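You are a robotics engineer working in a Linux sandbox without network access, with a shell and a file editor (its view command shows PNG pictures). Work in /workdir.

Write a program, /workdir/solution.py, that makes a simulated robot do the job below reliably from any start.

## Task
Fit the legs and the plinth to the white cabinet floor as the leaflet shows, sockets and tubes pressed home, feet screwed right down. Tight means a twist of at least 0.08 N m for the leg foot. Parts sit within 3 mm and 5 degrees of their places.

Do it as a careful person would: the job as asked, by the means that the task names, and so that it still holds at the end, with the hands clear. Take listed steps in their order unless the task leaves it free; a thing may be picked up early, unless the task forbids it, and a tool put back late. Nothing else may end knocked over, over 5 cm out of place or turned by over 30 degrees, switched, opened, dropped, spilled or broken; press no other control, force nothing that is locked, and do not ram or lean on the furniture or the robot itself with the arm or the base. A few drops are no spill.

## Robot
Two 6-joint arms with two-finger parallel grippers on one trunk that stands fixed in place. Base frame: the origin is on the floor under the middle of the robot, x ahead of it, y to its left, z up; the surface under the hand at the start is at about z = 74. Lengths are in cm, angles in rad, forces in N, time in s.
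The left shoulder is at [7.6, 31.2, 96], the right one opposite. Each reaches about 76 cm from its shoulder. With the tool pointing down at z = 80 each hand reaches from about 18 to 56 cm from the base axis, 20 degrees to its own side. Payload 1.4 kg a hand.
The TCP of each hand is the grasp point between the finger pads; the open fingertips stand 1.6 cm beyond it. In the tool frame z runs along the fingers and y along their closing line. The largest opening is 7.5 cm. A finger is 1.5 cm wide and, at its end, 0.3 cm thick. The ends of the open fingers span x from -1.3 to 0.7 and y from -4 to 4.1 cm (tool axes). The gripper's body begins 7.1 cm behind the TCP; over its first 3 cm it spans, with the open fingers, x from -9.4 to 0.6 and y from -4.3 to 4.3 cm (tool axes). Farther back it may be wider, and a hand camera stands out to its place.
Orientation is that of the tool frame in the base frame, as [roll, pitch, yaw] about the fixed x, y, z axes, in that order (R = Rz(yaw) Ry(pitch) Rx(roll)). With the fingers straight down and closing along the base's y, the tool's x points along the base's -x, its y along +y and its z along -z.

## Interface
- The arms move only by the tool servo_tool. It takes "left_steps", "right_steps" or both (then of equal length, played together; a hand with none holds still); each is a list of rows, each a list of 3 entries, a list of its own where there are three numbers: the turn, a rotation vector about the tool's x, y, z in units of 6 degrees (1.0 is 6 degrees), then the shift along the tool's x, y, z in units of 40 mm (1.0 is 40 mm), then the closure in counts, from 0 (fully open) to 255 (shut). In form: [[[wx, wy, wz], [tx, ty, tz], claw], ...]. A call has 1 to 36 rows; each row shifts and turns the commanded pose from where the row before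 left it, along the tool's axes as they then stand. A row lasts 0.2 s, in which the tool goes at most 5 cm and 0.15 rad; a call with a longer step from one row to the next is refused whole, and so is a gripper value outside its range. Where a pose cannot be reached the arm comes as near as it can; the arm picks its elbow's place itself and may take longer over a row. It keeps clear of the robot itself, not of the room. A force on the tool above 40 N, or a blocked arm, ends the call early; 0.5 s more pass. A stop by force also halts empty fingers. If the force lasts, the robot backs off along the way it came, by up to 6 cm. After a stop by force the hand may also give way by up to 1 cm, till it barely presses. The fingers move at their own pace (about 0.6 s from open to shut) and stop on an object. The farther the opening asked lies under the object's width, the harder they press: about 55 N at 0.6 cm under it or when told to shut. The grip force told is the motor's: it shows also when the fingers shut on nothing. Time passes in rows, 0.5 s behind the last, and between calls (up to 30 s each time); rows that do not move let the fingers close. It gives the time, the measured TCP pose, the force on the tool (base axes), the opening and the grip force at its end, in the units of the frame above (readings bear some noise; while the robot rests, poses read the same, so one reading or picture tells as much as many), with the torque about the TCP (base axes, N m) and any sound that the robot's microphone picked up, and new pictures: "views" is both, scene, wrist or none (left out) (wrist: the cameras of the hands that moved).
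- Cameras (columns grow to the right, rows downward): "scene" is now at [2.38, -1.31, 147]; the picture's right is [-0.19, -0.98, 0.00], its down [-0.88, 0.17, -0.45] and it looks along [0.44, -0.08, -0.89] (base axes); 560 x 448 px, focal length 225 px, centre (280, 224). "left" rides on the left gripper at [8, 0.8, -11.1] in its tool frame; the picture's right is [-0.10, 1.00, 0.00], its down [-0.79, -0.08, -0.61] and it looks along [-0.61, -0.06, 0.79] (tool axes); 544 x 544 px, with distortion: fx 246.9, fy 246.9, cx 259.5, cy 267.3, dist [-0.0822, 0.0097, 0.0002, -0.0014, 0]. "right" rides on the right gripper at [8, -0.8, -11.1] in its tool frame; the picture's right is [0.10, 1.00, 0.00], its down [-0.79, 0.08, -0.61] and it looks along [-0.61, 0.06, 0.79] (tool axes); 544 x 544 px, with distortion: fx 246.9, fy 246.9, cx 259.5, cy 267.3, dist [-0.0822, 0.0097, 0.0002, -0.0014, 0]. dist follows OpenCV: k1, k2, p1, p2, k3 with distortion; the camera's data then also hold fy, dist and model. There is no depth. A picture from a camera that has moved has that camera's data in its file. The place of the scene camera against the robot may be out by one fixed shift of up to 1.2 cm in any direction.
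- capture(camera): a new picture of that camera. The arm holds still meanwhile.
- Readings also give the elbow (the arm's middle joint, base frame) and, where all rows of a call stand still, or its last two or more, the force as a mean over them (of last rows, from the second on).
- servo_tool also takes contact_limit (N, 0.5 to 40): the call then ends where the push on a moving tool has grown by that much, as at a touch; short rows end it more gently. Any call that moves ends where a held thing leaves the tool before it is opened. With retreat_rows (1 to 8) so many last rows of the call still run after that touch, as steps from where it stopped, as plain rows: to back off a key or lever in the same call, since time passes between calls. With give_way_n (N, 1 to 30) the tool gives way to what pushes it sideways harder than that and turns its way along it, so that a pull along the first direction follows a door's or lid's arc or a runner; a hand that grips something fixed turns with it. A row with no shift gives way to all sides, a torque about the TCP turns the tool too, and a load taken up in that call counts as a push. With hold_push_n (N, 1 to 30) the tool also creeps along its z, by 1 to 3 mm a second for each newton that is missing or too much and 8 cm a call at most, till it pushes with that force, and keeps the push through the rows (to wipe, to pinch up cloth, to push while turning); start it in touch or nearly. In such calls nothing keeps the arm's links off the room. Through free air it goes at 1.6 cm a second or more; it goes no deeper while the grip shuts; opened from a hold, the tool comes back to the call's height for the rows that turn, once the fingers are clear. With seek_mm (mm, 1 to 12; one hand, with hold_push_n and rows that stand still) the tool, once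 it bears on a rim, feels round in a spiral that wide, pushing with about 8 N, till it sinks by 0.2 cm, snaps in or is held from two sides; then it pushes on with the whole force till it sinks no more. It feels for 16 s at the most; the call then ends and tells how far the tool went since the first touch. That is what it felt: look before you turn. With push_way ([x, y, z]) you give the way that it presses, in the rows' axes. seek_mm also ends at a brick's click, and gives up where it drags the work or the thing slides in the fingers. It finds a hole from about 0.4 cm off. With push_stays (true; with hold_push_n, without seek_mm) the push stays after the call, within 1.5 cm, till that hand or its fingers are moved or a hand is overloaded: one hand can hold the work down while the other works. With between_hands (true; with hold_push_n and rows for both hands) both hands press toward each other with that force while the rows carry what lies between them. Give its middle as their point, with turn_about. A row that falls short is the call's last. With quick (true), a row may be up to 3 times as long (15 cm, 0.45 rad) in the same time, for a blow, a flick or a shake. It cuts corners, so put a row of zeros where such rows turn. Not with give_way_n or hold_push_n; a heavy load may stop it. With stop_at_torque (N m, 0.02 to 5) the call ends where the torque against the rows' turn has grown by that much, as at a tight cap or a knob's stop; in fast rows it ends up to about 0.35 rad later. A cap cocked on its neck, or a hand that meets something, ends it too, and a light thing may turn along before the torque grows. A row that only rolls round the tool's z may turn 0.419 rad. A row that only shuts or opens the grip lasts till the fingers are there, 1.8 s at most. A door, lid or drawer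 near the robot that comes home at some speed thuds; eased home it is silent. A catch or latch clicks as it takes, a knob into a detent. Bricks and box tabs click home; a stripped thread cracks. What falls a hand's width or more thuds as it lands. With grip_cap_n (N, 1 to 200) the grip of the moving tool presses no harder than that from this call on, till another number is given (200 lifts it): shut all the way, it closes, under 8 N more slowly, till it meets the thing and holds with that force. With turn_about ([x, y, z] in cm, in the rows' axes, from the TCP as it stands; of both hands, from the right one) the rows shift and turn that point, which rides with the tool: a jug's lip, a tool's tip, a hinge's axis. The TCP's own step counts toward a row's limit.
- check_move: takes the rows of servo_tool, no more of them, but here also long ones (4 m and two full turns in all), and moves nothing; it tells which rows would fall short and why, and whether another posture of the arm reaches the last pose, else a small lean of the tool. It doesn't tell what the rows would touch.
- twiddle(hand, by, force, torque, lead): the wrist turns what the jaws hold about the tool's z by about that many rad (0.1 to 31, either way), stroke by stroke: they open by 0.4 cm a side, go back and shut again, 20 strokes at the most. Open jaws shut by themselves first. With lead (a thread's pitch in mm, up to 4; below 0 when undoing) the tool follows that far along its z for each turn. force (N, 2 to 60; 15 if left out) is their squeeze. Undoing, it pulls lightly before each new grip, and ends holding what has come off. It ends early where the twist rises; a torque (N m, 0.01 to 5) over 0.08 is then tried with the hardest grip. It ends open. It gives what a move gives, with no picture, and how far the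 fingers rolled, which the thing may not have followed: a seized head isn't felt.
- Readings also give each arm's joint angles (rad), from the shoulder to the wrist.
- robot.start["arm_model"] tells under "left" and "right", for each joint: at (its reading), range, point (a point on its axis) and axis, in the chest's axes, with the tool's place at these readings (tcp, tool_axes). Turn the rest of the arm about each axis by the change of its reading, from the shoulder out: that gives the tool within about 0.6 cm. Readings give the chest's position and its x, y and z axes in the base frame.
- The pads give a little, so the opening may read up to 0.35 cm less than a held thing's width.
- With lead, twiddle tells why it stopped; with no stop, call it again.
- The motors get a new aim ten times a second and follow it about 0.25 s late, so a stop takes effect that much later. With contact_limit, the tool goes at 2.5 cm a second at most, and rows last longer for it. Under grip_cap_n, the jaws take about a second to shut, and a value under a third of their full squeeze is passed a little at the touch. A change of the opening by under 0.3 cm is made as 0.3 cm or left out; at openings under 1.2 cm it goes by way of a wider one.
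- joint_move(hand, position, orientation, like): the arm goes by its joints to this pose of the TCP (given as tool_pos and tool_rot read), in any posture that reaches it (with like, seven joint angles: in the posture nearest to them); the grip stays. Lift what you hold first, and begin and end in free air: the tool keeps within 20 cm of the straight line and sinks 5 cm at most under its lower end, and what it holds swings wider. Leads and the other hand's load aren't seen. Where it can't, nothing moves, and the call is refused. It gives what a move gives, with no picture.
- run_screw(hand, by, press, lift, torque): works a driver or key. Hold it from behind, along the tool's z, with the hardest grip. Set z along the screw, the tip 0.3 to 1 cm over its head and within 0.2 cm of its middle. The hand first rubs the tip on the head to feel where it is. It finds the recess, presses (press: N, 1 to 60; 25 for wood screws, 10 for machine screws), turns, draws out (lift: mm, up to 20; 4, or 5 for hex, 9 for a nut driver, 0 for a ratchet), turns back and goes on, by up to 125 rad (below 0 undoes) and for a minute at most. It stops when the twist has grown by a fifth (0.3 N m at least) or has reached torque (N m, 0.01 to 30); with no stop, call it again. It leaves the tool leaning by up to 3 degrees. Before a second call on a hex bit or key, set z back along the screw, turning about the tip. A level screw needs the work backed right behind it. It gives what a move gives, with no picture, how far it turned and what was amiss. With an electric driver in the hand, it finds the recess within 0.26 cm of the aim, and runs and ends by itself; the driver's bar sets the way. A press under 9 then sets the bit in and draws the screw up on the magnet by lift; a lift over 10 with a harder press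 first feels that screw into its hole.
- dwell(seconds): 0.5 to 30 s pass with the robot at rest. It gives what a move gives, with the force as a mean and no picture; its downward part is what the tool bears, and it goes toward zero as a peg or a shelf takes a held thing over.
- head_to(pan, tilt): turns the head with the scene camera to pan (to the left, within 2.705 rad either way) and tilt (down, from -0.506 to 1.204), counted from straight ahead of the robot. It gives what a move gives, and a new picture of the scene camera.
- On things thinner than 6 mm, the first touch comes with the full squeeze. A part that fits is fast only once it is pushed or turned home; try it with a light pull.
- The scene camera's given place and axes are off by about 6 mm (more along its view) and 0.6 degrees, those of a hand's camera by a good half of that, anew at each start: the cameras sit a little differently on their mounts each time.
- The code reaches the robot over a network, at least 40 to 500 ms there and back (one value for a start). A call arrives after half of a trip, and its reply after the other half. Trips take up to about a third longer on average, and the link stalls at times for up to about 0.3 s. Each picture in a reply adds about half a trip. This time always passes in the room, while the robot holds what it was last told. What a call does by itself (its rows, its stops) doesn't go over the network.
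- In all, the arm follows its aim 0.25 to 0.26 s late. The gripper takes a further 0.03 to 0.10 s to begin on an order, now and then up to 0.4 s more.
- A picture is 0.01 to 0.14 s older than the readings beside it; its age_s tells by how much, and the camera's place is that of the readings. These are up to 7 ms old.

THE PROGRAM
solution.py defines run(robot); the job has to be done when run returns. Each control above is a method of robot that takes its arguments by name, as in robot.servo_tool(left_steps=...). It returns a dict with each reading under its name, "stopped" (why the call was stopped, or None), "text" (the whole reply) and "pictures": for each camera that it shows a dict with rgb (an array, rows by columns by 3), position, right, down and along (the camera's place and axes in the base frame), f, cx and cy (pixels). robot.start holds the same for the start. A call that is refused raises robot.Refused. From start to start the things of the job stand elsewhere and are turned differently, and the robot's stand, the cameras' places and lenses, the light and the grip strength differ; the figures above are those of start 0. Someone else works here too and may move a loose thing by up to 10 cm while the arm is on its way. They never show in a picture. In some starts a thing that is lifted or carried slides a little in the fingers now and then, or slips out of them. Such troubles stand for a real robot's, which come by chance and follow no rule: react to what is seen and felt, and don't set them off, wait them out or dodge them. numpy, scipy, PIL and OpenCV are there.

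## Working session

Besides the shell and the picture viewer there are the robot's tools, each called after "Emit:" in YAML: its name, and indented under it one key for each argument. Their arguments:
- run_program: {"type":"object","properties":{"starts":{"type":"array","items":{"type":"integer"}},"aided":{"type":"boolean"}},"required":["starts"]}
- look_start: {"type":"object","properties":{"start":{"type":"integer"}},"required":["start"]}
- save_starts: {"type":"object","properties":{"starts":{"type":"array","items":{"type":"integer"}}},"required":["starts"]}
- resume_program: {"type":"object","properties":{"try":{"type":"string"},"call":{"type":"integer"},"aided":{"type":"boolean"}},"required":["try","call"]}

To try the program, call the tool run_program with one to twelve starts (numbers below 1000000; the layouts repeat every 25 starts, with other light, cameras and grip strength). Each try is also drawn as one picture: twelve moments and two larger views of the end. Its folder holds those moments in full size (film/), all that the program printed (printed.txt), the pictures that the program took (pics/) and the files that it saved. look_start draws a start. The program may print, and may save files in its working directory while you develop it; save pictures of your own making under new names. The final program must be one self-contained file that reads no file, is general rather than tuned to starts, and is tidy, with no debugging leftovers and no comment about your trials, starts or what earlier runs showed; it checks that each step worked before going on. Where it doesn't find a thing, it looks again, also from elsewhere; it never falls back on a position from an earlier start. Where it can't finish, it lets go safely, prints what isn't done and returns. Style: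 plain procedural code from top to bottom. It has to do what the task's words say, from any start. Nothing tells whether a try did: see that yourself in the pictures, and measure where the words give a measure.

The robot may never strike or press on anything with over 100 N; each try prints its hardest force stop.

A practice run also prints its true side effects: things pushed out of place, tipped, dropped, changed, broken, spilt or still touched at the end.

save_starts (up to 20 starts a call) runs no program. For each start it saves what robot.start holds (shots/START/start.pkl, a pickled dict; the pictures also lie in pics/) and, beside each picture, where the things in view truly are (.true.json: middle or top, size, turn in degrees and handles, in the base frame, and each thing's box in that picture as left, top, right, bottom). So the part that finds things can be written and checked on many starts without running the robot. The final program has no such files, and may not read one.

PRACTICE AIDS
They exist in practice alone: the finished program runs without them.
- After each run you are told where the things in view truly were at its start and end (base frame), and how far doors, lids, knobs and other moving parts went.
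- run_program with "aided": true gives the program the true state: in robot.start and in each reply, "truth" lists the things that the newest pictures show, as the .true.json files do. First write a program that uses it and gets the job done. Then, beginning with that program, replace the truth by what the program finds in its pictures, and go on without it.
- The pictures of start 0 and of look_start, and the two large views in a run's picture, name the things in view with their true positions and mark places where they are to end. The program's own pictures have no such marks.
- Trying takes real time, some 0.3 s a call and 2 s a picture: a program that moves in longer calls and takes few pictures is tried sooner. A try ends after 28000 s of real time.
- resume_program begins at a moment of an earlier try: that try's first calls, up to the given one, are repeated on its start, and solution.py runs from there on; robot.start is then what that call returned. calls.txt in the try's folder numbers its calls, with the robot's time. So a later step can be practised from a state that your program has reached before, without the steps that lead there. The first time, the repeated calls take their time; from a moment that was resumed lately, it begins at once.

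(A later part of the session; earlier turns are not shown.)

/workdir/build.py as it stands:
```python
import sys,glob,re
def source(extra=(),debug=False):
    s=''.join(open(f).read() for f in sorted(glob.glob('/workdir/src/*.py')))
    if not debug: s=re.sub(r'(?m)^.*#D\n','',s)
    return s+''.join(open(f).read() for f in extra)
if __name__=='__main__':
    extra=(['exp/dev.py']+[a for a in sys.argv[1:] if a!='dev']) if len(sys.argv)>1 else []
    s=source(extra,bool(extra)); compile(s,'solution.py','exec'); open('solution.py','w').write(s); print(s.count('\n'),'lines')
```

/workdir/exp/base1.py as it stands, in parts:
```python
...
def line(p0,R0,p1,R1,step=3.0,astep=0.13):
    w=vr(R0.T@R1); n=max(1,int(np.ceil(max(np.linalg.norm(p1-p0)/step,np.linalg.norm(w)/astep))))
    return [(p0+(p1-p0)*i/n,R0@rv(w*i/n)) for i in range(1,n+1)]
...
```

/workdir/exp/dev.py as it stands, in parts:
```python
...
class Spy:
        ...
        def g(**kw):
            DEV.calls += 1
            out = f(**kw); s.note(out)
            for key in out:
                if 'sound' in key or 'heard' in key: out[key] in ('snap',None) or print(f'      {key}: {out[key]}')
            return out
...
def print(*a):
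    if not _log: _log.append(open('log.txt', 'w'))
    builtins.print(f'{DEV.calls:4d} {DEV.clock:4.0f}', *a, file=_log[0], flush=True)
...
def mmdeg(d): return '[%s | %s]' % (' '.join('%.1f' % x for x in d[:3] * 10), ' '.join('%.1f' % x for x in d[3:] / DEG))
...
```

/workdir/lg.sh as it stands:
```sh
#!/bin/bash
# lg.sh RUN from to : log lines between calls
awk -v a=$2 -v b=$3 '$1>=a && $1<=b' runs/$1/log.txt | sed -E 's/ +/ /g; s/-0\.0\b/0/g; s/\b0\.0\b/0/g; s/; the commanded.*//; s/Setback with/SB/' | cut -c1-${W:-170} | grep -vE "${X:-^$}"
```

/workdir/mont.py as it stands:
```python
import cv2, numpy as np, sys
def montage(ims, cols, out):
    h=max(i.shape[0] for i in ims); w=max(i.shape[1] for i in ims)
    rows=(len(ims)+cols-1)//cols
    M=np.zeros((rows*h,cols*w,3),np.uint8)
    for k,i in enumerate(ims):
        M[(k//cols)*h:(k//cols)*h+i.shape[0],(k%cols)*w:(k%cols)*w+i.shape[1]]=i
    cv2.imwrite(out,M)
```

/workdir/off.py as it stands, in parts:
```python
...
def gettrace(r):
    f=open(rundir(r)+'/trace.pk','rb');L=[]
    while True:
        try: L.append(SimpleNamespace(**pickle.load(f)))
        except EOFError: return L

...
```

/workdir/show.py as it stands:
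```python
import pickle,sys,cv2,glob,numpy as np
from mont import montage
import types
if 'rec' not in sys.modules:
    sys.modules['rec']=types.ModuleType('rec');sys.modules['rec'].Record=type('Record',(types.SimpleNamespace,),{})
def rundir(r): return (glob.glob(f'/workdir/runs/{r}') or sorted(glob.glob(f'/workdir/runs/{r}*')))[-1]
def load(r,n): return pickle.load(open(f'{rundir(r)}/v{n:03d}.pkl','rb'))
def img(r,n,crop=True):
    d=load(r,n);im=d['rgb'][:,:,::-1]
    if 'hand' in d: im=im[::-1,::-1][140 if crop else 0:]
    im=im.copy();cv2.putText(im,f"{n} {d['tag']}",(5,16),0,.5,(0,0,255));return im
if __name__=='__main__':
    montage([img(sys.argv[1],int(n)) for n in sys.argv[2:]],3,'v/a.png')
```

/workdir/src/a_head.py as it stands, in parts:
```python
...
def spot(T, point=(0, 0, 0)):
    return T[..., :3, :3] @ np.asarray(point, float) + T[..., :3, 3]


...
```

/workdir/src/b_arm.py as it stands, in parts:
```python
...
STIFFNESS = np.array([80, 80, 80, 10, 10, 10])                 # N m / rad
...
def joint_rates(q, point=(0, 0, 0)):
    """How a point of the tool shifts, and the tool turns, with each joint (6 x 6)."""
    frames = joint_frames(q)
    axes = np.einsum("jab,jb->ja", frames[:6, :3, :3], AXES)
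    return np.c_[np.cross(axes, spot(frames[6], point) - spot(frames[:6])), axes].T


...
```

```bash
cd /workdir && cat >> off.py <<'E'

def desync(t):
    J=joint_rates(t.motor); tau=-(np.array(t.force)@J[:3]/100+np.array(t.moment)@J[3:])
    return t.commands[-1]-t.motor-tau/STIFFNESS
E
cat > t.py <<'E'
exec(open('off.py').read())
T=gettrace('024_start2')
for t in T:
    if 296<=t.call<=319 or 355<=t.call<=378:
        d=desync(t); print(t.call,t.by[-2][:6],'off',((t.commands[-1]-t.motor)*1e3).round().astype(int),'desync',(d*1e3).round().astype(int),mmdeg(joint_rates(t.motor)@d),t.opening)
E
python3 t.py
```

```text
296 follow off [ 13 -24 -10  -5 -18  32] desync [ -12  -52  -64 -367  -26   93] [107.9 7.0 48.7 | 3.3 -26.6 -6.0] 4.6
297 land off [ 12 -21  -1 -24 -19  28] desync [ -18  -53  -56 -378  -43   91] [110.1 2.2 47.5 | 2.6 -26.9 -6.3] 4.6
298 push off [  2  18   3  -3 -21   3] desync [ -15  -30  -50 -250   -9   60] [75.7 3.2 35.1 | 2.8 -18.1 -4.3] 4.6
299 push off [ 0  0 -5  2  2  0] desync [ -14  -32  -54 -275    4   61] [81.5 6.7 38.7 | 3.8 -19.6 -4.2] 4.6
300 follow off [ 14 -23 -14  -3 -21  29] desync [  -3  -29  -43 -249  -40   70] [72.5 4.0 28.2 | 0.9 -17.7 -4.2] 4.6
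301 land off [ 10 -26 -12  -6 -16  25] desync [ -15  -47  -62 -363  -39   86] [107.2 4.4 46.7 | 2.8 -26.1 -5.9] 4.6
302 push off [  0   6 -10  14 -13  -1] desync [ -16  -36  -69 -309   -1   78] [95.1 7.0 44.9 | 4.1 -22.5 -5.3] 4.6
303 push off [ 1 -1 -6  3  2 -2] desync [  -8  -23  -43 -214    2   54] [63.7 6.6 29.0 | 3.0 -15.1 -3.5] 4.6
304 set_fi off [ 1  0 -8  4  2  5] desync [ -4 -10 -23 -93   3  33] [29.4 3.2 13.9 | 1.4 -6.8 -2.1] 6.0
305 follow off [  1  36 -39  22  -1   0] desync [  7  40 -20 190   9 -22] [-42.6 -2.1 -18.9 | -1.6 11.7 1.7] 6.0
306 follow off [ 10  36 -74  31 -16   1] desync [ 17  63 -35 302   5  55] [-73.4 -10.1 -26.6 | -4.8 19.4 -1.9] 6.5
307 follow off [ 10  36 -74  31 -16   2] desync [  6  66 -35 281 -24  54] [-65.1 -19.0 -27.7 | -6.1 17.9 -2.7] 6.5
308 follow off [ 10 -15 -37   8 -17  30] desync [   0  -37  -81 -321  -28  -35] [99.5 22.2 45.2 | 5.2 -25.3 1.6] 6.5
309 land off [ 10 -13 -40   8 -18  26] desync [  -5  -41  -94 -389  -42  -52] [121.6 23.0 53.7 | 5.7 -30.7 2.1] 6.5
310 set_fi off [ 10 -12 -43  12 -17  24] desync [  5 -17 -52 -55 -22   7] [26.2 6.4 23.4 | 0.7 -7.0 -0.3] 4.64
311 follow off [  6  63 -52  42 -17  26] desync [  0  44 -50 153 -28  -2] [-25.5 -14.4 -11.4 | -4.4 7.4 -0.2] 4.64
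312 set_fi off [  8  65 -51  42 -17  27] desync [  7  63 -55   9 -23  32] [6.9 2.7 -15.4 | -1.0 0.0 -1.5] 6.54
313 follow off [ -6  52 -71  31  13   3] desync [  5  87  -9 462  23  86] [-119.8 -25.1 -49.2 | -6.7 32.0 -4.1] 6.54
314 set_fi off [ -4  49 -68  38  11   6] desync [  4  59 -41 252  20  46] [-58.4 -9.5 -23.0 | -2.8 16.2 -2.1] 4.75
315 follow off [  6  71 -48  41 -16  28] desync [  5  47 -52 125 -22  -2] [-20.3 -8.6 -11.9 | -3.6 6.1 0.2] 4.75
316 set_fi off [  7  74 -46  40 -14  28] desync [ 12  62 -60 -37  -2  42] [16.9 13.1 -12.4 | 1.2 -2.5 -1.6] 6.55
318 set_fi off [ 1  0 -1  0  0  0] desync [ -2   0  -2 -10  -2   4] [3.1 -0.1 0.8 | 0.2 -0.7 -0.3] 7.5
319 follow off [ -1  27 -24  19   0  -1] desync [ -9  63  36 427 -10 -70] [-110.7 -48.3 -51.2 | -11.9 29.0 3.2] 7.5
355 set_fi off [  7 -33   2  -7  14   7] desync [ -14  -41  -20 -187   -8  -33] [52.9 -1.3 24.9 | 1.5 -15.5 0.5] 4.65
356 follow off [ 4 39  4  2 10 14] desync [  0  19   4  99 -22 -15] [-21.0 -15.0 -9.9 | -4.7 6.0 0.5] 4.65
357 set_fi off [ 6 42  4  1 12 15] desync [-1 50 16 75  8  1] [-22.7 -11.5 -30.3 | -3.4 7.3 -0.1] 6.44
358 follow off [  5  16  10  -1 -15 -13] desync [ 8 18 19 79  0  9] [-24.6 0.6 -13.6 | -0.9 6.9 0.1] 6.44
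359 set_fi off [  5  12  16  -8 -15 -10] desync [ -20  -20  -22 -211  -22  -40] [58.4 -5.9 13.8 | 0.9 -16.2 0.4] 4.71
360 follow off [ 6 43 -3  6 16 14] desync [-23  39  24 272 -45 -40] [-56.7 -51.6 -25.8 | -12.3 17.0 0.1] 4.71
361 set_fi off [ 7 45 -1  4 19 15] desync [ 11  34 -13 -46  14  21] [6.9 12.3 -13.7 | 1.8 -1.6 -0.2] 6.52
362 follow off [  6  20   0  -7 -15 -11] desync [ 36  42  49 368  23  66] [-104.8 8.0 -31.0 | -2.5 28.9 -0.6] 6.52
363 set_fi off [  5  13   7  -5 -13 -12] desync [-15  -7  -9 -64 -26 -18] [20.5 -8.9 3.5 | -0.8 -5.5 -0.1] 4.65
364 follow off [ 6 34 13 -9 15  3] desync [-26  38  50 315 -47 -64] [-71.2 -61.3 -32.0 | -14.7 21.2 1.0] 4.64
365 set_fi off [  7  36  15 -12  17   3] desync [  7  30   6 -68  13  14] [7.9 10.7 -16.1 | 1.8 -1.7 -0.1] 6.54
366 follow off [  5  24  -8   0 -14 -11] desync [ 7 24 -2 66  2  8] [-17.9 1.3 -11.1 | -0.6 5.3 0.0] 6.54
367 set_fi off [  4  25 -17   8 -13 -11] desync [ 26  40  19 284  15  40] [-77.2 5.2 -23.6 | -2.0 21.3 -0.1] 4.65
368 follow off [ 9 36  7 -6 11  9] desync [-26  43  46 312 -55 -58] [-69.9 -61.7 -32.9 | -14.9 20.7 0.7] 4.64
369 set_fi off [ 9 37 10 -7 13 10] desync [ 14  26  -1 -53   6  16] [6.3 12.6 -11.8 | 1.4 -1.8 0.2] 6.54
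370 follow off [  6  22  -9  -1 -15  -9] desync [ 10  25   8 158  -2  27] [-41.7 -0.5 -14.1 | -1.7 11.9 -0.5] 6.54
371 set_fi off [  6  22 -11   2 -14  -9] desync [ 22  35  26 295   3  45] [-79.8 0.8 -23.7 | -2.8 22.1 -0.6] 4.71
372 follow off [ 6 37 -6  8 11 32] desync [-20  46  34 329 -36 -58] [-73.3 -57.2 -32.8 | -14.2 21.6 1.1] 4.73
373 set_fi off [ 6 30 -5  9 10 13] desync [ -9  30  13 172 -33 -25] [-36.9 -31.0 -17.4 | -8.1 10.8 0.4] 6.54
374 follow off [ -8 -36  17 -10  11 -12] desync [   5  -34  -15 -192   61   25] [39.6 31.7 45.3 | 8.9 -11.8 1.7] 6.54
375 set_fi off [ -5 -32  10 -11  15 -10] desync [  10  -43  -27 -192   61   19] [43.3 35.4 53.5 | 9.1 -12.9 2.2] 4.6
376 follow off [ 5 38  4  0 12 31] desync [-24  49  48 342 -35 -60] [-78.2 -62.4 -38.3 | -15.0 23.1 0.9] 4.71
377 set_fi off [ 5 21  5 -1 13 12] desync [-15  26  25 151 -38 -25] [-33.8 -33.2 -17.8 | -8.0 10.0 0.1] 6.52
378 follow off [ -8 -34  13  -9  10 -14] desync [   3  -30   -9 -135   54   14] [27.4 23.9 33.5 | 6.6 -8.3 1.8] 6.52
```

```bash
cd /workdir && cat plot.py | head -20; cat > t.py <<'E'
exec(open('off.py').read())
from plot import *
im=np.full((900,1500,3),255,np.uint8)
for k,s in enumerate(['024_start2','024_start3','024_start9']):
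    T=gettrace(s)
    for j in range(3):
        y0=k*300+50+j*100; cv2.line(im,(0,y0),(1500,y0),(200,200,200)); cv2.putText(im,'%s j%d'%(s[4:],j+2),(0,y0-30),0,.4,(0,0,0))
        for t in T:
            x=int(t.call*2.5); col=(255,0,0) if t.hand=='left' else (0,0,255)
            if t.by[-2] in('follow','land') and len(t.commands)>1 and abs(t.commands[-1]-t.commands[-2]).max()<1e-2 and norm(t.effort)<1:
                cv2.circle(im,(x,int(y0-(t.commands[-1]-t.motor)[j+1]*700)),2,col,-1)
            if j==1 and t.motor[2]<-0.7: cv2.line(im,(x,y0-40),(x,y0-34),(0,160,0))
cv2.imwrite('v/a.png',im)
E
python3 t.py
```

```text
import cv2,numpy as np
from mont import montage
COL=[(200,0,0),(0,140,0),(0,0,220),(0,150,200),(160,0,160),(150,150,0),(80,80,80)]
def plot(series,title='',W=420,H=280,dots=False):
    im=np.full((H,W,3),255,np.uint8)
    xs=np.concatenate([np.asarray(s[0],float) for s in series]);ys=np.concatenate([np.asarray(s[1],float) for s in series])
    x0,x1,y0,y1=np.nanmin(xs),np.nanmax(xs),np.nanmin(ys),np.nanmax(ys)
    x1+=1e-9;y1+=1e-9
    X=lambda x:int(50+(x-x0)/(x1-x0)*(W-60));Y=lambda y:int(H-20-(y-y0)/(y1-y0)*(H-40))
    for t in np.linspace(0,1,5):
        y=y0+t*(y1-y0);x=x0+t*(x1-x0)
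        cv2.line(im,(50,Y(y)),(W,Y(y)),(225,225,225));cv2.putText(im,'%.3g'%y,(0,Y(y)+4),0,0.4,(0,0,0))
        cv2.line(im,(X(x),20),(X(x),H-20),(225,225,225));cv2.putText(im,'%.3g'%x,(X(x)-20,H-5),0,0.4,(0,0,0))
    for k,s in enumerate(series):
        pts=np.array([(X(a),Y(b)) for a,b in zip(s[0],s[1]) if np.isfinite(a+b)],np.int32)
        if not dots: cv2.polylines(im,[pts],False,COL[k%7],1,cv2.LINE_AA)
        for p in pts: cv2.circle(im,tuple(map(int,p)),2 if dots else 1,COL[k%7],-1)
    cv2.putText(im,title,(60,14),0,0.5,(0,0,0))
    return im
```

View /workdir/v/a.png

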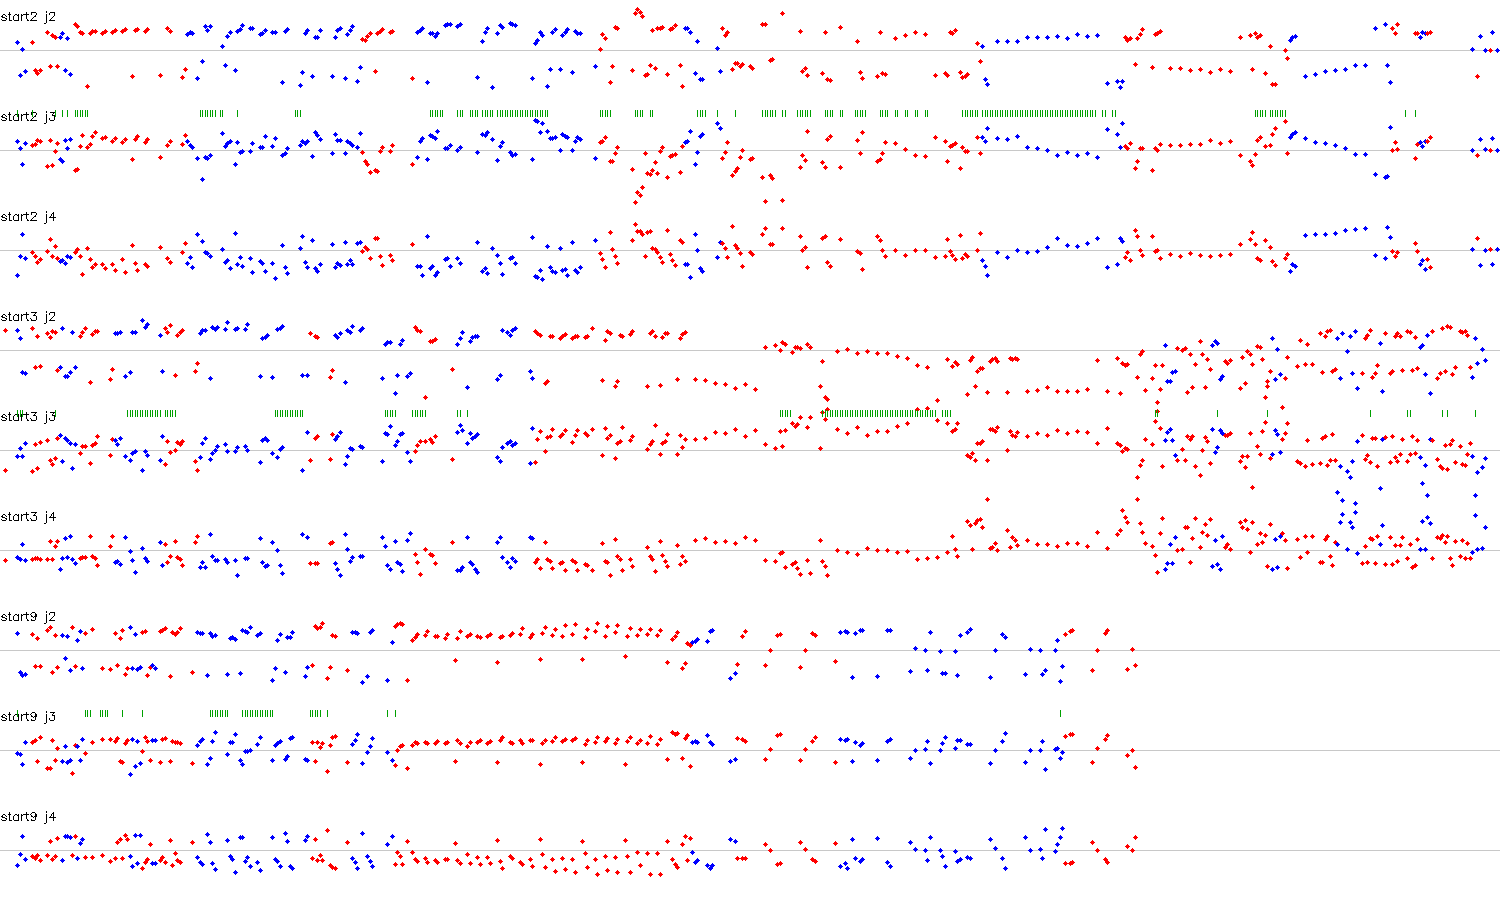

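```bash
cd /workdir; cat > t.py <<'E'
exec(open('off.py').read())
T=gettrace('024_start3')
A=[]
for t in T[:120]:
    J=joint_rates(t.motor).copy(); J[:3]/=100; tau=STIFFNESS*(t.commands[-1]-t.motor)
    if len(t.commands)>1 and abs(t.commands[-1]-t.commands[-2]).max()<1e-3:
        A.append(np.r_[t.force,-np.linalg.solve(J.T,tau)[:3],-np.linalg.pinv(J[:3].T)@tau, t.moment,-np.linalg.solve(J.T,tau)[3:]])
A=np.array(A);print((A[:,:3]-A[:,3:6]).std(0),(A[:,:3]-A[:,6:9]).std(0));print(A[5:25].round(1))
E
python3 t.py
```

```text
[10.19 11.38  3.6 ] [4.16 4.09 3.13]
[[  9.    2.3   0.5   9.9   2.9  -0.2   4.6   0.6  -5.    0.    0.1   0.1  -0.7   2.5  -0.1]
 [ -9.   -1.4  -0.6 -14.9  -3.6  -3.4  -6.5  -1.8   3.5  -0.1   0.1  -0.1   1.1  -3.5  -0.6]
 [  5.7   2.5  -0.6   9.5   4.2  -1.5   6.2   3.2  -6.1   0.    0.1   0.1  -0.8   2.    0. ]
 [ -0.3  -0.4   3.5  -1.8   0.4   5.1  -1.6   1.1   4.6   0.2  -0.   -0.    0.5  -0.3   0.1]
 [ -8.6   5.   -3.2 -11.4   5.1  -4.1  -3.6   0.9   2.3  -0.1  -0.1  -0.1  -1.6  -2.7   0.4]
 [ -8.8   2.6  -0.8 -23.9   9.   -5.1  -6.3   2.4   3.4   0.1   0.1  -0.1  -2.3  -5.5   1.4]
 [ -7.3   1.2  -0.8 -24.7   5.7  -6.9  -3.9   0.5   3.3  -0.    0.   -0.1  -1.9  -6.    1.1]
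 [  8.9   0.6   2.8  13.6   4.1   6.1   5.3   3.2  -3.5  -0.2   0.2   0.   -1.2   3.8   0.4]
 [-16.7   4.   -2.7 -29.4   5.9  -4.1  -7.8   2.9   3.9   0.1   0.    0.   -1.2  -6.3   1.1]
 [ 10.3  -2.    1.3  21.   -2.1   4.    6.4   0.9  -5.7  -0.2  -0.1   0.1   0.3   5.    0.8]
 [  8.3   4.7  -1.6  13.4   6.9  -4.4   6.7   4.   -8.7  -0.1   0.1  -0.2  -1.4   2.8   0.4]
 [  7.9   2.7  -3.   11.    4.4  -4.7   5.8   3.4  -8.    0.2  -0.1   0.   -0.5   2.2   0.2]
 [ -9.    2.5   1.4 -16.    6.    1.1 -10.    3.7   5.9   0.2   0.1   0.   -0.9  -2.9  -0.3]
 [  6.6  -3.4  -3.8   9.1  -2.7  -5.1   7.1  -1.4  -8.2  -0.    0.2   0.    0.4   1.5   0.2]
 [ -3.1  -3.5   1.4  -6.7 -12.5   0.7  -1.   -1.8   3.5  -0.2   0.1  -0.    2.9  -1.6   0.2]
 [ -2.4  -7.6   2.2  -1.7  -6.8   3.4   0.8  -1.4   4.4  -0.1  -0.    0.    1.6  -0.6   0.2]
 [ -0.3  -2.6   4.9  -2.6  -7.8   4.3   0.4  -1.4   5.3   0.    0.1   0.    1.8  -0.8   0.3]
 [ -3.3  -0.7   1.4  -3.2  -0.6   3.5  -0.5   0.3   4.2   0.1   0.1   0.    0.3  -0.8   0.2]
 [ -1.7  -0.8   2.8  -2.   -2.1   4.4  -0.   -1.5   4.8  -0.1   0.1   0.1   0.4  -0.5   0.1]
 [ -2.7   1.   14.4  -5.8  -1.4  15.5  -1.   -0.1  16.4   0.1   0.1   0.    0.5  -1.4   0.2]]
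```

```bash
cd /workdir && cat > t.py <<'E'
exec(open('off.py').read())
from scipy.optimize import least_squares
T=gettrace('024_start3')
def G(t,p):
    J=joint_rates(t.motor).copy(); J[:3]/=100
    W=np.diag(np.r_[1,1,1,[np.exp(p[2])]*3])
    return -np.linalg.solve(J@W@J.T+np.diag(np.exp(np.repeat(p[:2],3))),J@W*STIFFNESS)[:3]
still=lambda t:len(t.commands)>1 and abs(t.commands[-1]-t.commands[-2]).max()<1e-3
S=[t for t in T[:120] if still(t)]
r=least_squares(lambda p:np.concatenate([G(t,p)@(t.commands[-1]-t.motor)-t.force for t in S]),[-6,-3,0],loss='soft_l1');print(np.exp(r.x),r.fun.reshape(-1,3).std(0))
p=r.x
for t in T:
    if t.hand=='right' and (270<=t.call<=312 or 326<=t.call<=345):
        J=joint_rates(t.motor); g=G(t,p); d=np.linalg.solve(g@inv(J)[:,:3],g@(t.commands[-1]-t.motor)-t.force)
        print(t.call,t.by[-3][:6],t.by[-2][:6],(d*10).round().astype(int),t.opening,end=' | ' if t.call%2 else '\n')
E
python3 t.py
```

```text
[    0.01     0.   62671.28] [3.84 3.97 1.43]
270 let_go set_fi [-1 -2  3] 6.05
271 let_go follow [-4 -3  7] 6.05 | 272 travel follow [-1  0 -1] 6.53
273 land follow [ 2  2 -4] 6.53 | 274 screw_ land [ 0  0 -3] 6.53
275 screw_ set_fi [-2  2  1] 4.6 | 276 screw_ follow [-1 -1  2] 4.6
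277 screw_ set_fi [-6  3  3] 6.49 | 278 screw_ follow [-1  2  3] 6.49
279 screw_ set_fi [-1  2  6] 4.71 | 280 screw_ follow [ 0 -4  2] 4.71
281 screw_ set_fi [-6  1  3] 6.51 | 282 screw_ follow [ 0 -1  2] 6.51
283 screw_ set_fi [-4 -2  9] 4.69 | 284 screw_ follow [-2 -4  4] 4.69
285 screw_ set_fi [-4  2  2] 6.49 | 286 screw_ follow [-1  0  2] 6.49
287 screw_ set_fi [-4  0  9] 4.6 | 288 screw_ follow [-3 -1  3] 4.6
289 screw_ set_fi [-5  1  3] 6.51 | 290 screw_ follow [-2 -1  5] 6.51
291 screw_ set_fi [-2 -2  7] 4.74 | 292 screw_ follow [-2 -1  4] 4.74
293 screw_ set_fi [-5  0  4] 6.53 | 294 screw_ follow [-2 -3  4] 6.53
295 screw_ set_fi [-4  2  8] 4.74 | 296 screw_ follow [-3  1  4] 4.69
297 screw_ set_fi [-6  0  5] 6.51 | 298 screw_ follow [-2 -1  5] 6.51
299 screw_ set_fi [-2  1  8] 4.6 | 300 screw_ follow [-2 -1  6] 4.6
301 screw_ set_fi [-7  1  4] 6.51 | 302 screw_ follow [-3 -1  7] 6.51
303 screw_ set_fi [-5 -3 12] 4.74 | 304 screw_ follow [-3 -1  4] 4.67
305 screw_ set_fi [-4 -4  7] 6.49 | 306 screw_ follow [-3 -1  1] 6.49
307 screw_ set_fi [-5 -2  5] 4.69 | 308 screw_ follow [-2 -1  4] 4.67
309 screw_ set_fi [-3  0  6] 6.46 | 310 screw_ follow [-5 -3  2] 6.46
311 screw_ follow [-5  0 10] 6.46 | 312 travel follow [-6  0  8] 6.46
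326 set_fo push [-4 -2  1] 4.67
327 let_go set_fi [0 1 0] 5.96 | 328 let_go follow [-7 -1  9] 5.96
329 travel follow [-5 -2  2] 6.46 | 330 land follow [-4 -1  8] 6.46
331 screw_ land [-4  3  5] 6.46 | 332 screw_ set_fi [-1  3  1] 4.62
333 screw_ follow [-4 -2  3] 4.62 | 334 screw_ set_fi [  0   6 -15] 6.51
335 screw_ follow [-4 -5  3] 6.51 | 336 screw_ set_fi [-9 -4 13] 4.67
337 screw_ follow [-8 -2  4] 4.67 | 338 screw_ set_fi [  0   6 -16] 6.46
339 screw_ follow [-3 -7  1] 6.46 | 340 screw_ set_fi [-4 -5  6] 4.69
341 screw_ follow [-8  0  2] 4.69 | 342 screw_ set_fi [  0   7 -17] 6.51
343 screw_ follow [-2 -6  1] 6.51 | 344 screw_ set_fi [-2 -4  5] 4.62
345 screw_ follow [-8 -3  4] 4.62 | 
```

```bash
cd /workdir && cat > landstat.py <<'E'
import glob,re,sys,numpy as np
np.set_printoptions(precision=2,suppress=True,linewidth=200)
R=[];P=[]
for f in glob.glob(f'runs/{sys.argv[1]}/log.txt'):
    for l in open(f):
        if ' take ' in l: kind=l.split()[4]
        m=re.search(r'hover slant (\d+) v\d+ q \[(.*)\]',l)
        if m: sl=int(m[1]);q=np.array(m[2].split(),float);n=0;P.append([kind,0])
        if '    land' in l:
            a=[np.array(x.replace('|','').split(),float) for x in re.findall(r'\[([^\]]*)\]',l)];n+=1;P[-1][1]=n
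            if n<10: R.append([sl,q[2],q[3],norm:=np.hypot(*(a[1]-a[0])),n])
R=np.array(R)
for c,name,e in [(1,'j3',[-1.3,-.85,-.7,-.5,-.2,.2,2]),(0,'slant',[0,10,25,40,50,70]),(4,'n',[1,2,3,5,10])]:
    for a,b in zip(e,e[1:]):
        k=R[(R[:,c]>=a)&(R[:,c]<b),3]
        if len(k): print(name,a,len(k),np.percentile(k,[25,50,75,90]))
for k in ('socket','tube','clip','foot'): print(k,sorted(n for kk,n in P if kk==k))
E
python3 landstat.py '024*'; W=200 X='land|N \[|v[0-9]+ shut' ./lg.sh 024_start3 215 525 | head -90
```

```text
j3 -1.3 30 [0.75 1.44 3.35 4.46]
j3 -0.85 24 [1.11 1.44 2.05 3.67]
j3 -0.7 16 [1.06 1.4  1.71 1.98]
j3 -0.5 16 [0.92 1.46 2.25 2.93]
j3 -0.2 22 [0.9  1.49 1.97 2.49]
j3 0.2 20 [0.59 0.89 1.26 1.68]
slant 0 43 [0.91 1.4  2.65 4.39]
slant 10 20 [0.72 1.15 1.81 2.84]
slant 25 31 [0.83 1.5  2.08 3.42]
slant 40 23 [0.91 1.2  2.   2.15]
slant 50 11 [0.57 1.08 1.55 2.04]
n 1 68 [0.72 1.19 2.02 2.93]
n 2 29 [1.14 1.4  1.8  3.21]
n 3 19 [0.91 1.33 3.06 4.09]
n 5 12 [0.82 1.21 1.94 2.81]
socket [0, 0, 1, 1, 1, 1, 1, 1, 1, 1, 1, 1, 1, 1, 1, 1, 1, 1, 2, 2, 2, 2, 2, 2, 2, 2, 2, 2, 3, 3, 4, 4, 5, 5, 6, 7]
tube [1, 1, 1, 1, 1, 1, 1, 1, 1, 1, 1, 1, 1, 1, 1, 1, 2, 2, 2, 2, 2, 3, 24]
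clip [1, 1, 2, 4]
foot [1, 1, 1, 1, 1, 2, 2]
 217 677 shut 3.86 [0.4 0.7 1.1 | 0 0.1 0]
 219 686 in hand v51 cal 0 0.83 3 still 0.72 [0.2 0.3 0 | 0 0 1.4] <0.5 0.8 -0.1 y-90 t1/0> slid 0.73 [0.7 0.1 -0.5 | -0.5 -0.9 1.3] <0.8 0.7 -0.6 y-90 t1/1>
 219 686 hover slant 5 v51 q [ 0.11 0.81 -0.53 1.21 -0.04 0.39]
 241 732 SET plinth clip 0 fast True v52 0.78 [-0.7 -0.7 1.4 | 0.4 -0.3 -0.6] <0.5 1.0 0 y-91 t0/0>
 241 732 take plinth clip [ 17. -33. 2.] right slant 30 moves 1 cost 10
 242 737 close v53 0.58 cover 0.79 cal 0 0.00 0 [0.8 -0.4 0 | 0 0 1.7] <0.7 0.8 0 y-69 t0/0>
 245 745 shut 3.98 [-3.2 0.1 -2.4 | 0.2 0.9 0.1]
 247 753 in hand v54 cal 0 0.79 4 still 0.66 [0.7 -0.1 -0.2 | 0 0 0.3] <-1.0 0.4 -0.1 y-91 t1/0> slid 0.65 [1.2 -0.4 -0.5 | -0.1 -0.2 0.5] <-0.5 0.1 -0.4 y-91 t1/0>
 247 753 hover slant 30 v54 q [ 0.64 0.86 -0.57 1.06 -0.48 1.13]
 259 778 SET plinth clip 1 fast True v55 0.78 [-0.5 0 0 | 0.4 0.1 -1.8] <0.5 0 0 y-91 t0/0>
 259 778 take leg foot [ 4. -33. 2.] right slant 0 moves 1 cost 6
 260 786 close v56 0.50 cover 0.98 cal 0 0.83 0 [-0.1 0.5 0 | 0.3 0.8 0.7] <0.1 0.5 0 y-168 t0/1>
 263 793 shut 4.65 [0.6 0.7 -0.6 | -0.1 0.2 0.1]
 265 802 in hand v57 cal 0 0.67 6 still 0.77 [0 -0.9 0.1 | 0 0 0] <0.1 0.2 0.3 y-67 t2/0> slid 0.77 [0.2 -1.1 0.4 | 0 -0.2 0] <0.3 -0.1 0.7 y-67 t2/0>
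 265 802 hover slant 0 v57 q [ 0.22 0.69 -0.34 1.22 -0. -1.59]
 271 814 SET leg foot 0 fast False v58 0.81 [0.2 0 13.2 | -1.0 0 0.2] <0 0 -13.0 y-67 t0/0>
 271 814 stroke right slant 5 span 190
 311 986 take leg foot [ 8. -51. 2.] right slant 25 moves 1 cost 7
 312 994 close v68 0.69 cover 0.93 cal 0 0.00 0 [-0.7 0.7 0 | 0.3 1.0 0] <-0.4 1.7 0 y-64 t0/1>
 315 1000 shut 4.67 [0.4 -0.7 4.6 | -0.2 0.1 0]
 317 1010 in hand v69 cal 0 0.83 10 still 0.77 [-0.1 0 -0.2 | 0 0 0] <-2.2 -0.7 1.0 y-38 t1/0> slid 0.78 [-0.6 -0.1 0 | -0.1 0.5 0] <-2.5 -0.8 1.2 y-38 t1/1>
 317 1010 hover slant 25 v69 q [ 0.57 0.75 -0.45 0.85 -0.12 0.31]
 328 1032 SET leg foot 1 fast False v70 0.74 [-0.4 -0.1 12.0 | 0 -0.5 0] <1.0 0 -13.0 y-38 t0/0>
 328 1032 stroke right slant 25 span 140
 380 1239 take leg foot [-18. -21. 2.] right slant 10 moves 1 cost 7
 381 1247 close v83 0.73 cover 0.95 cal 0 0.80 6 [0.3 0.1 0 | 0.1 0.2 0.1] <0.4 -1.0 0 y170 t0/0>
 384 1254 shut 3.61 [0.2 0.5 1.6 | 0.1 0.4 0]
 385 1257 SB leg foot 3: the fingers missed the leg foot
 390 1272 SURVEY v86 [0, 0, 0, 2, 1] mouth [] [('blo', -8.0, -28.0), ('lea', 26.0, -4.0), ('rac', 0, -42.0)] [-21.49 -65.55]
 390 1272 take leg foot [-18. -21. 2.] right slant 38 moves 1 cost 12
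 391 1280 close v87 0.74 cover 0.89 cal 0 0.80 3 [0.5 1.7 0 | 0.4 -0.6 -1.1] <1.2 -0.2 -0.3 y164 t58/59>
 394 1287 shut 4.55 [-1.0 1.6 0.4 | 0.4 0.4 0.1]
 396 1297 in hand v88 cal 0 0.84 5 still 0.74 [-0.2 0.4 0.7 | 0 0 0] <0.4 -0.3 0.5 y30 t3/1> slid 0.77 [-0.1 0.1 1.9 | -1.1 -0.4 -0.1] <0.3 -0.3 1.6 y30 t3/1>
 396 1297 hover slant 20 v88 q [-0.12 0.35 0.27 1.11 0.31 1.19]
 403 1312 SET leg foot 2 fast False v89 0.78 [0.7 0.1 15.1 | -0.7 1.3 0.3] <-1.0 0 -13.0 y30 t1/0>
 403 1312 stroke right slant 10 span 190
 448 1506 take leg foot [-18. -28. 2.] right slant 38 moves 1 cost 15
 449 1512 close v100 0.69 cover 0.91 cal 0 0.77 4 [-2.7 2.0 0 | 0.9 1.5 0.5] <-0.5 -0.3 0.3 y-33 t56/56>
 452 1519 shut 1.2 [-4.4 4.5 -1.7 | 1.0 0.9 -0.2]
 453 1522 SB leg foot 4: the fingers missed the leg foot
 457 1533 guess BAD True [-17. -27. 3.] leg foot 90 [0.2 0.2 0.4] pk0.61 clip90 55/12 e58 | clip90 24/12 e35 | foot58 22/14 e17
 457 1533 closer [[-7, -37, 2], [-7, -37, 2], [-13, -32, 5], [-11, -37, 2], [-11, -37, 5]]
 458 1544 SURVEY v103 [0, 0, 1, 0, 1] mouth [] [('blo', -8.0, -28.0), ('lea', 26.0, -4.0), ('rac', 0, -42.0)] [-21.49 -65.55]
 469 1615 guess BAD True [-17. -28. 3.] leg foot 90 [-0.2 0. 0.4] pk0.64 clip90 46/18 e46 | foot58 26/21 e17 | foot0 12/26 e8
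 469 1615 closer [[-2, -40, 2], [-11, -37, 2], [-5, -37, 2], [-5, -37, 2], [-11, -37, 2], [2, -41, 2], [-13, -38, 2], [5, -40, 2], [-5, -37, 2], [5, 10, 3], [-13, -33, 5], [-13, -33, 5]]
 471 1651 guess BAD False [ 5. 10. 3.] leg socket 0 [-0.1 -0.1 0. ] pk0.26 socket0 7/4 e10 | foot58 1/1 e2 | foot0 -1/1 e-0
 471 1651 SURVEY v112 [0, 0, 1, 0, 1] mouth [] [('blo', -8.0, -28.0), ('lea', 26.0, -4.0), ('rac', 0, -42.0)] [-21.49 -65.55]
 471 1651 SB leg foot 4: there is no leg foot that can be taken
 477 1701 closer [[-1, -39, 2], [-5, -37, 2], [9, -39, 3], [-5, -37, 2], [9, -40, 2], [3, -41, 3], [-5, -34, 5]]
 477 1701 SURVEY v116 [0, 0, 1, 0, 1] mouth [] [('blo', -8.0, -28.0), ('lea', 26.0, -4.0), ('rac', 0, -42.0)] [-21.49 -65.55]
 488 1795 guess BAD True [ -6. -37. 3.] plinth board 0 [-5.5 4.4 -2. ] pk0.21 socket62 44/24 e35 | tube90 26/30 e-1 | socket180 25/33 e8
 488 1795 closer [[-17, -27, 2], [-5, -37, 2], [3, -39, 3], [-5, -37, 2], [-5, -37, 2], [6, -40, 2], [3, -39, 3], [-5, -37, 2], [-11, -37, 3], [9, -40, 2], [-7, -37, 3], [-5, -34, 5]]
 488 1795 guess BAD True [-17. -27. 2.] leg foot 90 [-0.2 0.4 -0.6] pk0.74 foot58 27/19 e13 | foot0 27/25 e15 | clip90 12/21 e22
 488 1795 SURVEY v124 [2, 0, 0, 1, 1] mouth [] [('blo', -8.0, -28.0), ('lea', 26.0, -4.0), ('rac', 0, -42.0)] [-21.49 -65.55]
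 488 1795 take leg foot [-17. -27. 2.] right slant 2 moves 1 cost 93
 490 1833 close v125 0.49 cover 0.75 cal 0 0.72 6 [0.8 -0.6 0 | 1.1 -0.1 2.0] <-1.7 3.0 -5.9 y-150 t90/57>
 493 1842 shut 3.7 [-0.2 -0.7 1.4 | -0.1 0 0.1]
 494 1844 SB leg foot 4: the fingers missed the leg foot
 498 1857 closer [[-13, -39, 2], [-6, -37, 5], [-13, -39, 2], [-4, -26, 5]]
 500 1872 SURVEY v129 [2, 0, 0, 1, 1] mouth [] [('blo', -8.0, -28.0), ('lea', 26.0, -4.0), ('rac', 0, -42.0)] [-21.49 -65.55]
 511 1936 SURVEY v137 [0, 0, 0, 1, 1] mouth [] [('blo', -8.0, -28.0), ('lea', 26.0, -4.0), ('rac', 0, -42.0)] [-21.49 -65.55]
 511 1936 take leg foot [-18. -28. 2.] right slant 30 moves 1 cost 102
 513 1946 close v138 0.75 cover 0.97 cal 0 0.00 0 [0.8 0.7 0 | 0.2 0.4 -1.5] <1.2 0.6 -0.1 y-129 t56/58>
 517 1954 heard: thud
 517 1954 SB leg foot 4: a move was stopped: stopped in row 1 (right hand): the force on the tool passed its limit at 50 N (the readings are from after the stop)
 519 1959 take leg foot [-18. -28. 2.] right slant 13 moves 1 cost 181
 520 1962 close v139 0.23 cover -0.97 cal 0 0.79 2 [0.3 -3.0 0 | 1.6 0.2 0.4] <-92.5 -178.6 -84.7 y30 t1/56>
 520 1962 SB leg foot 4: the leg foot is not where it was
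 522 1966 take leg foot [-18. -28. 2.] right slant 11 moves 1 cost 184
 523 1969 close v140 0.25 cover -0.97 cal 0 0.80 1 [3.2 -1.1 0 | 3.4 0.9 -3.2] <-88.3 -180.4 -83.9 y30 t1/53>
 523 1969 SB leg foot 4: the leg foot is not where it was
```

```bash
cd /workdir && python3 show.py 024_start3 83 87 100 101 125 138; cat > t.py <<'E'
exec(open('off.py').read())
T=gettrace('024_start3')
for t in T:
    if 381<=t.call<=384 or 449<=t.call<=452 or 513<=t.call<=517: print(t.call,t.by[-2],len(t.commands),'off',((t.commands[-1]-t.motor)*1e3).round().astype(int),'m',t.motor,'tool',spot(t.tool),t.force,t.opening)
E
python3 t.py
```

```text
381 follow 32 off [-14 -24  26  20 -19 -15] m [-0.28  0.37  0.63  0.75  0.01  0.19] tool [-17.77 -20.78   6.21] [-1.2, 0.3, 3.3] 5.66
382 follow 10 off [-21 -18  29   1 -20 -23] m [-0.28  0.45  0.65  0.67  0.02  0.2 ] tool [-17.84 -20.54   3.96] [0.6, 1.1, 4.6] 5.66
383 land 5 off [-20 -21  37 -10 -21 -24] m [-0.29  0.47  0.65  0.64  0.02  0.18] tool [-17.72 -21.     3.22] [1.0, 1.1, 4.5] 5.66
384 set_fingers 4 off [-20 -19  37 -13 -19 -23] m [-0.29  0.47  0.65  0.64  0.02  0.18] tool [-17.8  -21.02   3.26] [1.0, 1.0, 9.1] 3.61
449 follow 26 off [-32 -19  -2  56  18 -46] m [-0.83  0.02  1.11  0.2   0.61 -1.13] tool [-18.82 -28.     5.52] [0.5, 0.7, 5.5] 7.45
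450 follow 11 off [-29 -23   2  46  15 -41] m [-0.83  0.16  1.12  0.1   0.6  -1.15] tool [-19.   -28.03   3.06] [0.9, 2.1, 4.1] 7.45
451 land 5 off [-33 -20   0  40  19 -53] m [-0.84  0.2   1.12  0.07  0.6  -1.17] tool [-19.21 -28.21   2.3 ] [1.2, 1.2, 4.7] 7.45
452 set_fingers 4 off [-29 -24  -4  32  15 -45] m [-0.85  0.2   1.12  0.08  0.61 -1.17] tool [-19.51 -27.95   2.15] [-0.7, 1.4, 5.5] 1.2
513 follow 14 off [-18 -83  16  24  -9 -24] m [-0.31 -0.09  1.14  0.24 -0.46  1.45] tool [-17.68 -26.02   6.22] [5.0, -2.4, -2.4] 5.7
514 follow 10 off [-33 -41  24  13  21 -41] m [-0.32  0.05  1.15  0.12 -0.46  1.48] tool [-17.35 -26.36   3.95] [1.5, 2.8, 6.8] 5.68
515 land 5 off [-40 -11  38 -26  24 -44] m [-0.32  0.05  1.17  0.09 -0.46  1.45] tool [-17.38 -26.47   3.83] [-5.0, 9.1, 25.2] 5.66
516 set_fingers 4 off [-39 -27  30 -22  30 -29] m [-0.33  0.06  1.17  0.09 -0.46  1.44] tool [-18.   -26.36   3.36] [1.3, -1.3, -6.3] 5.2
```

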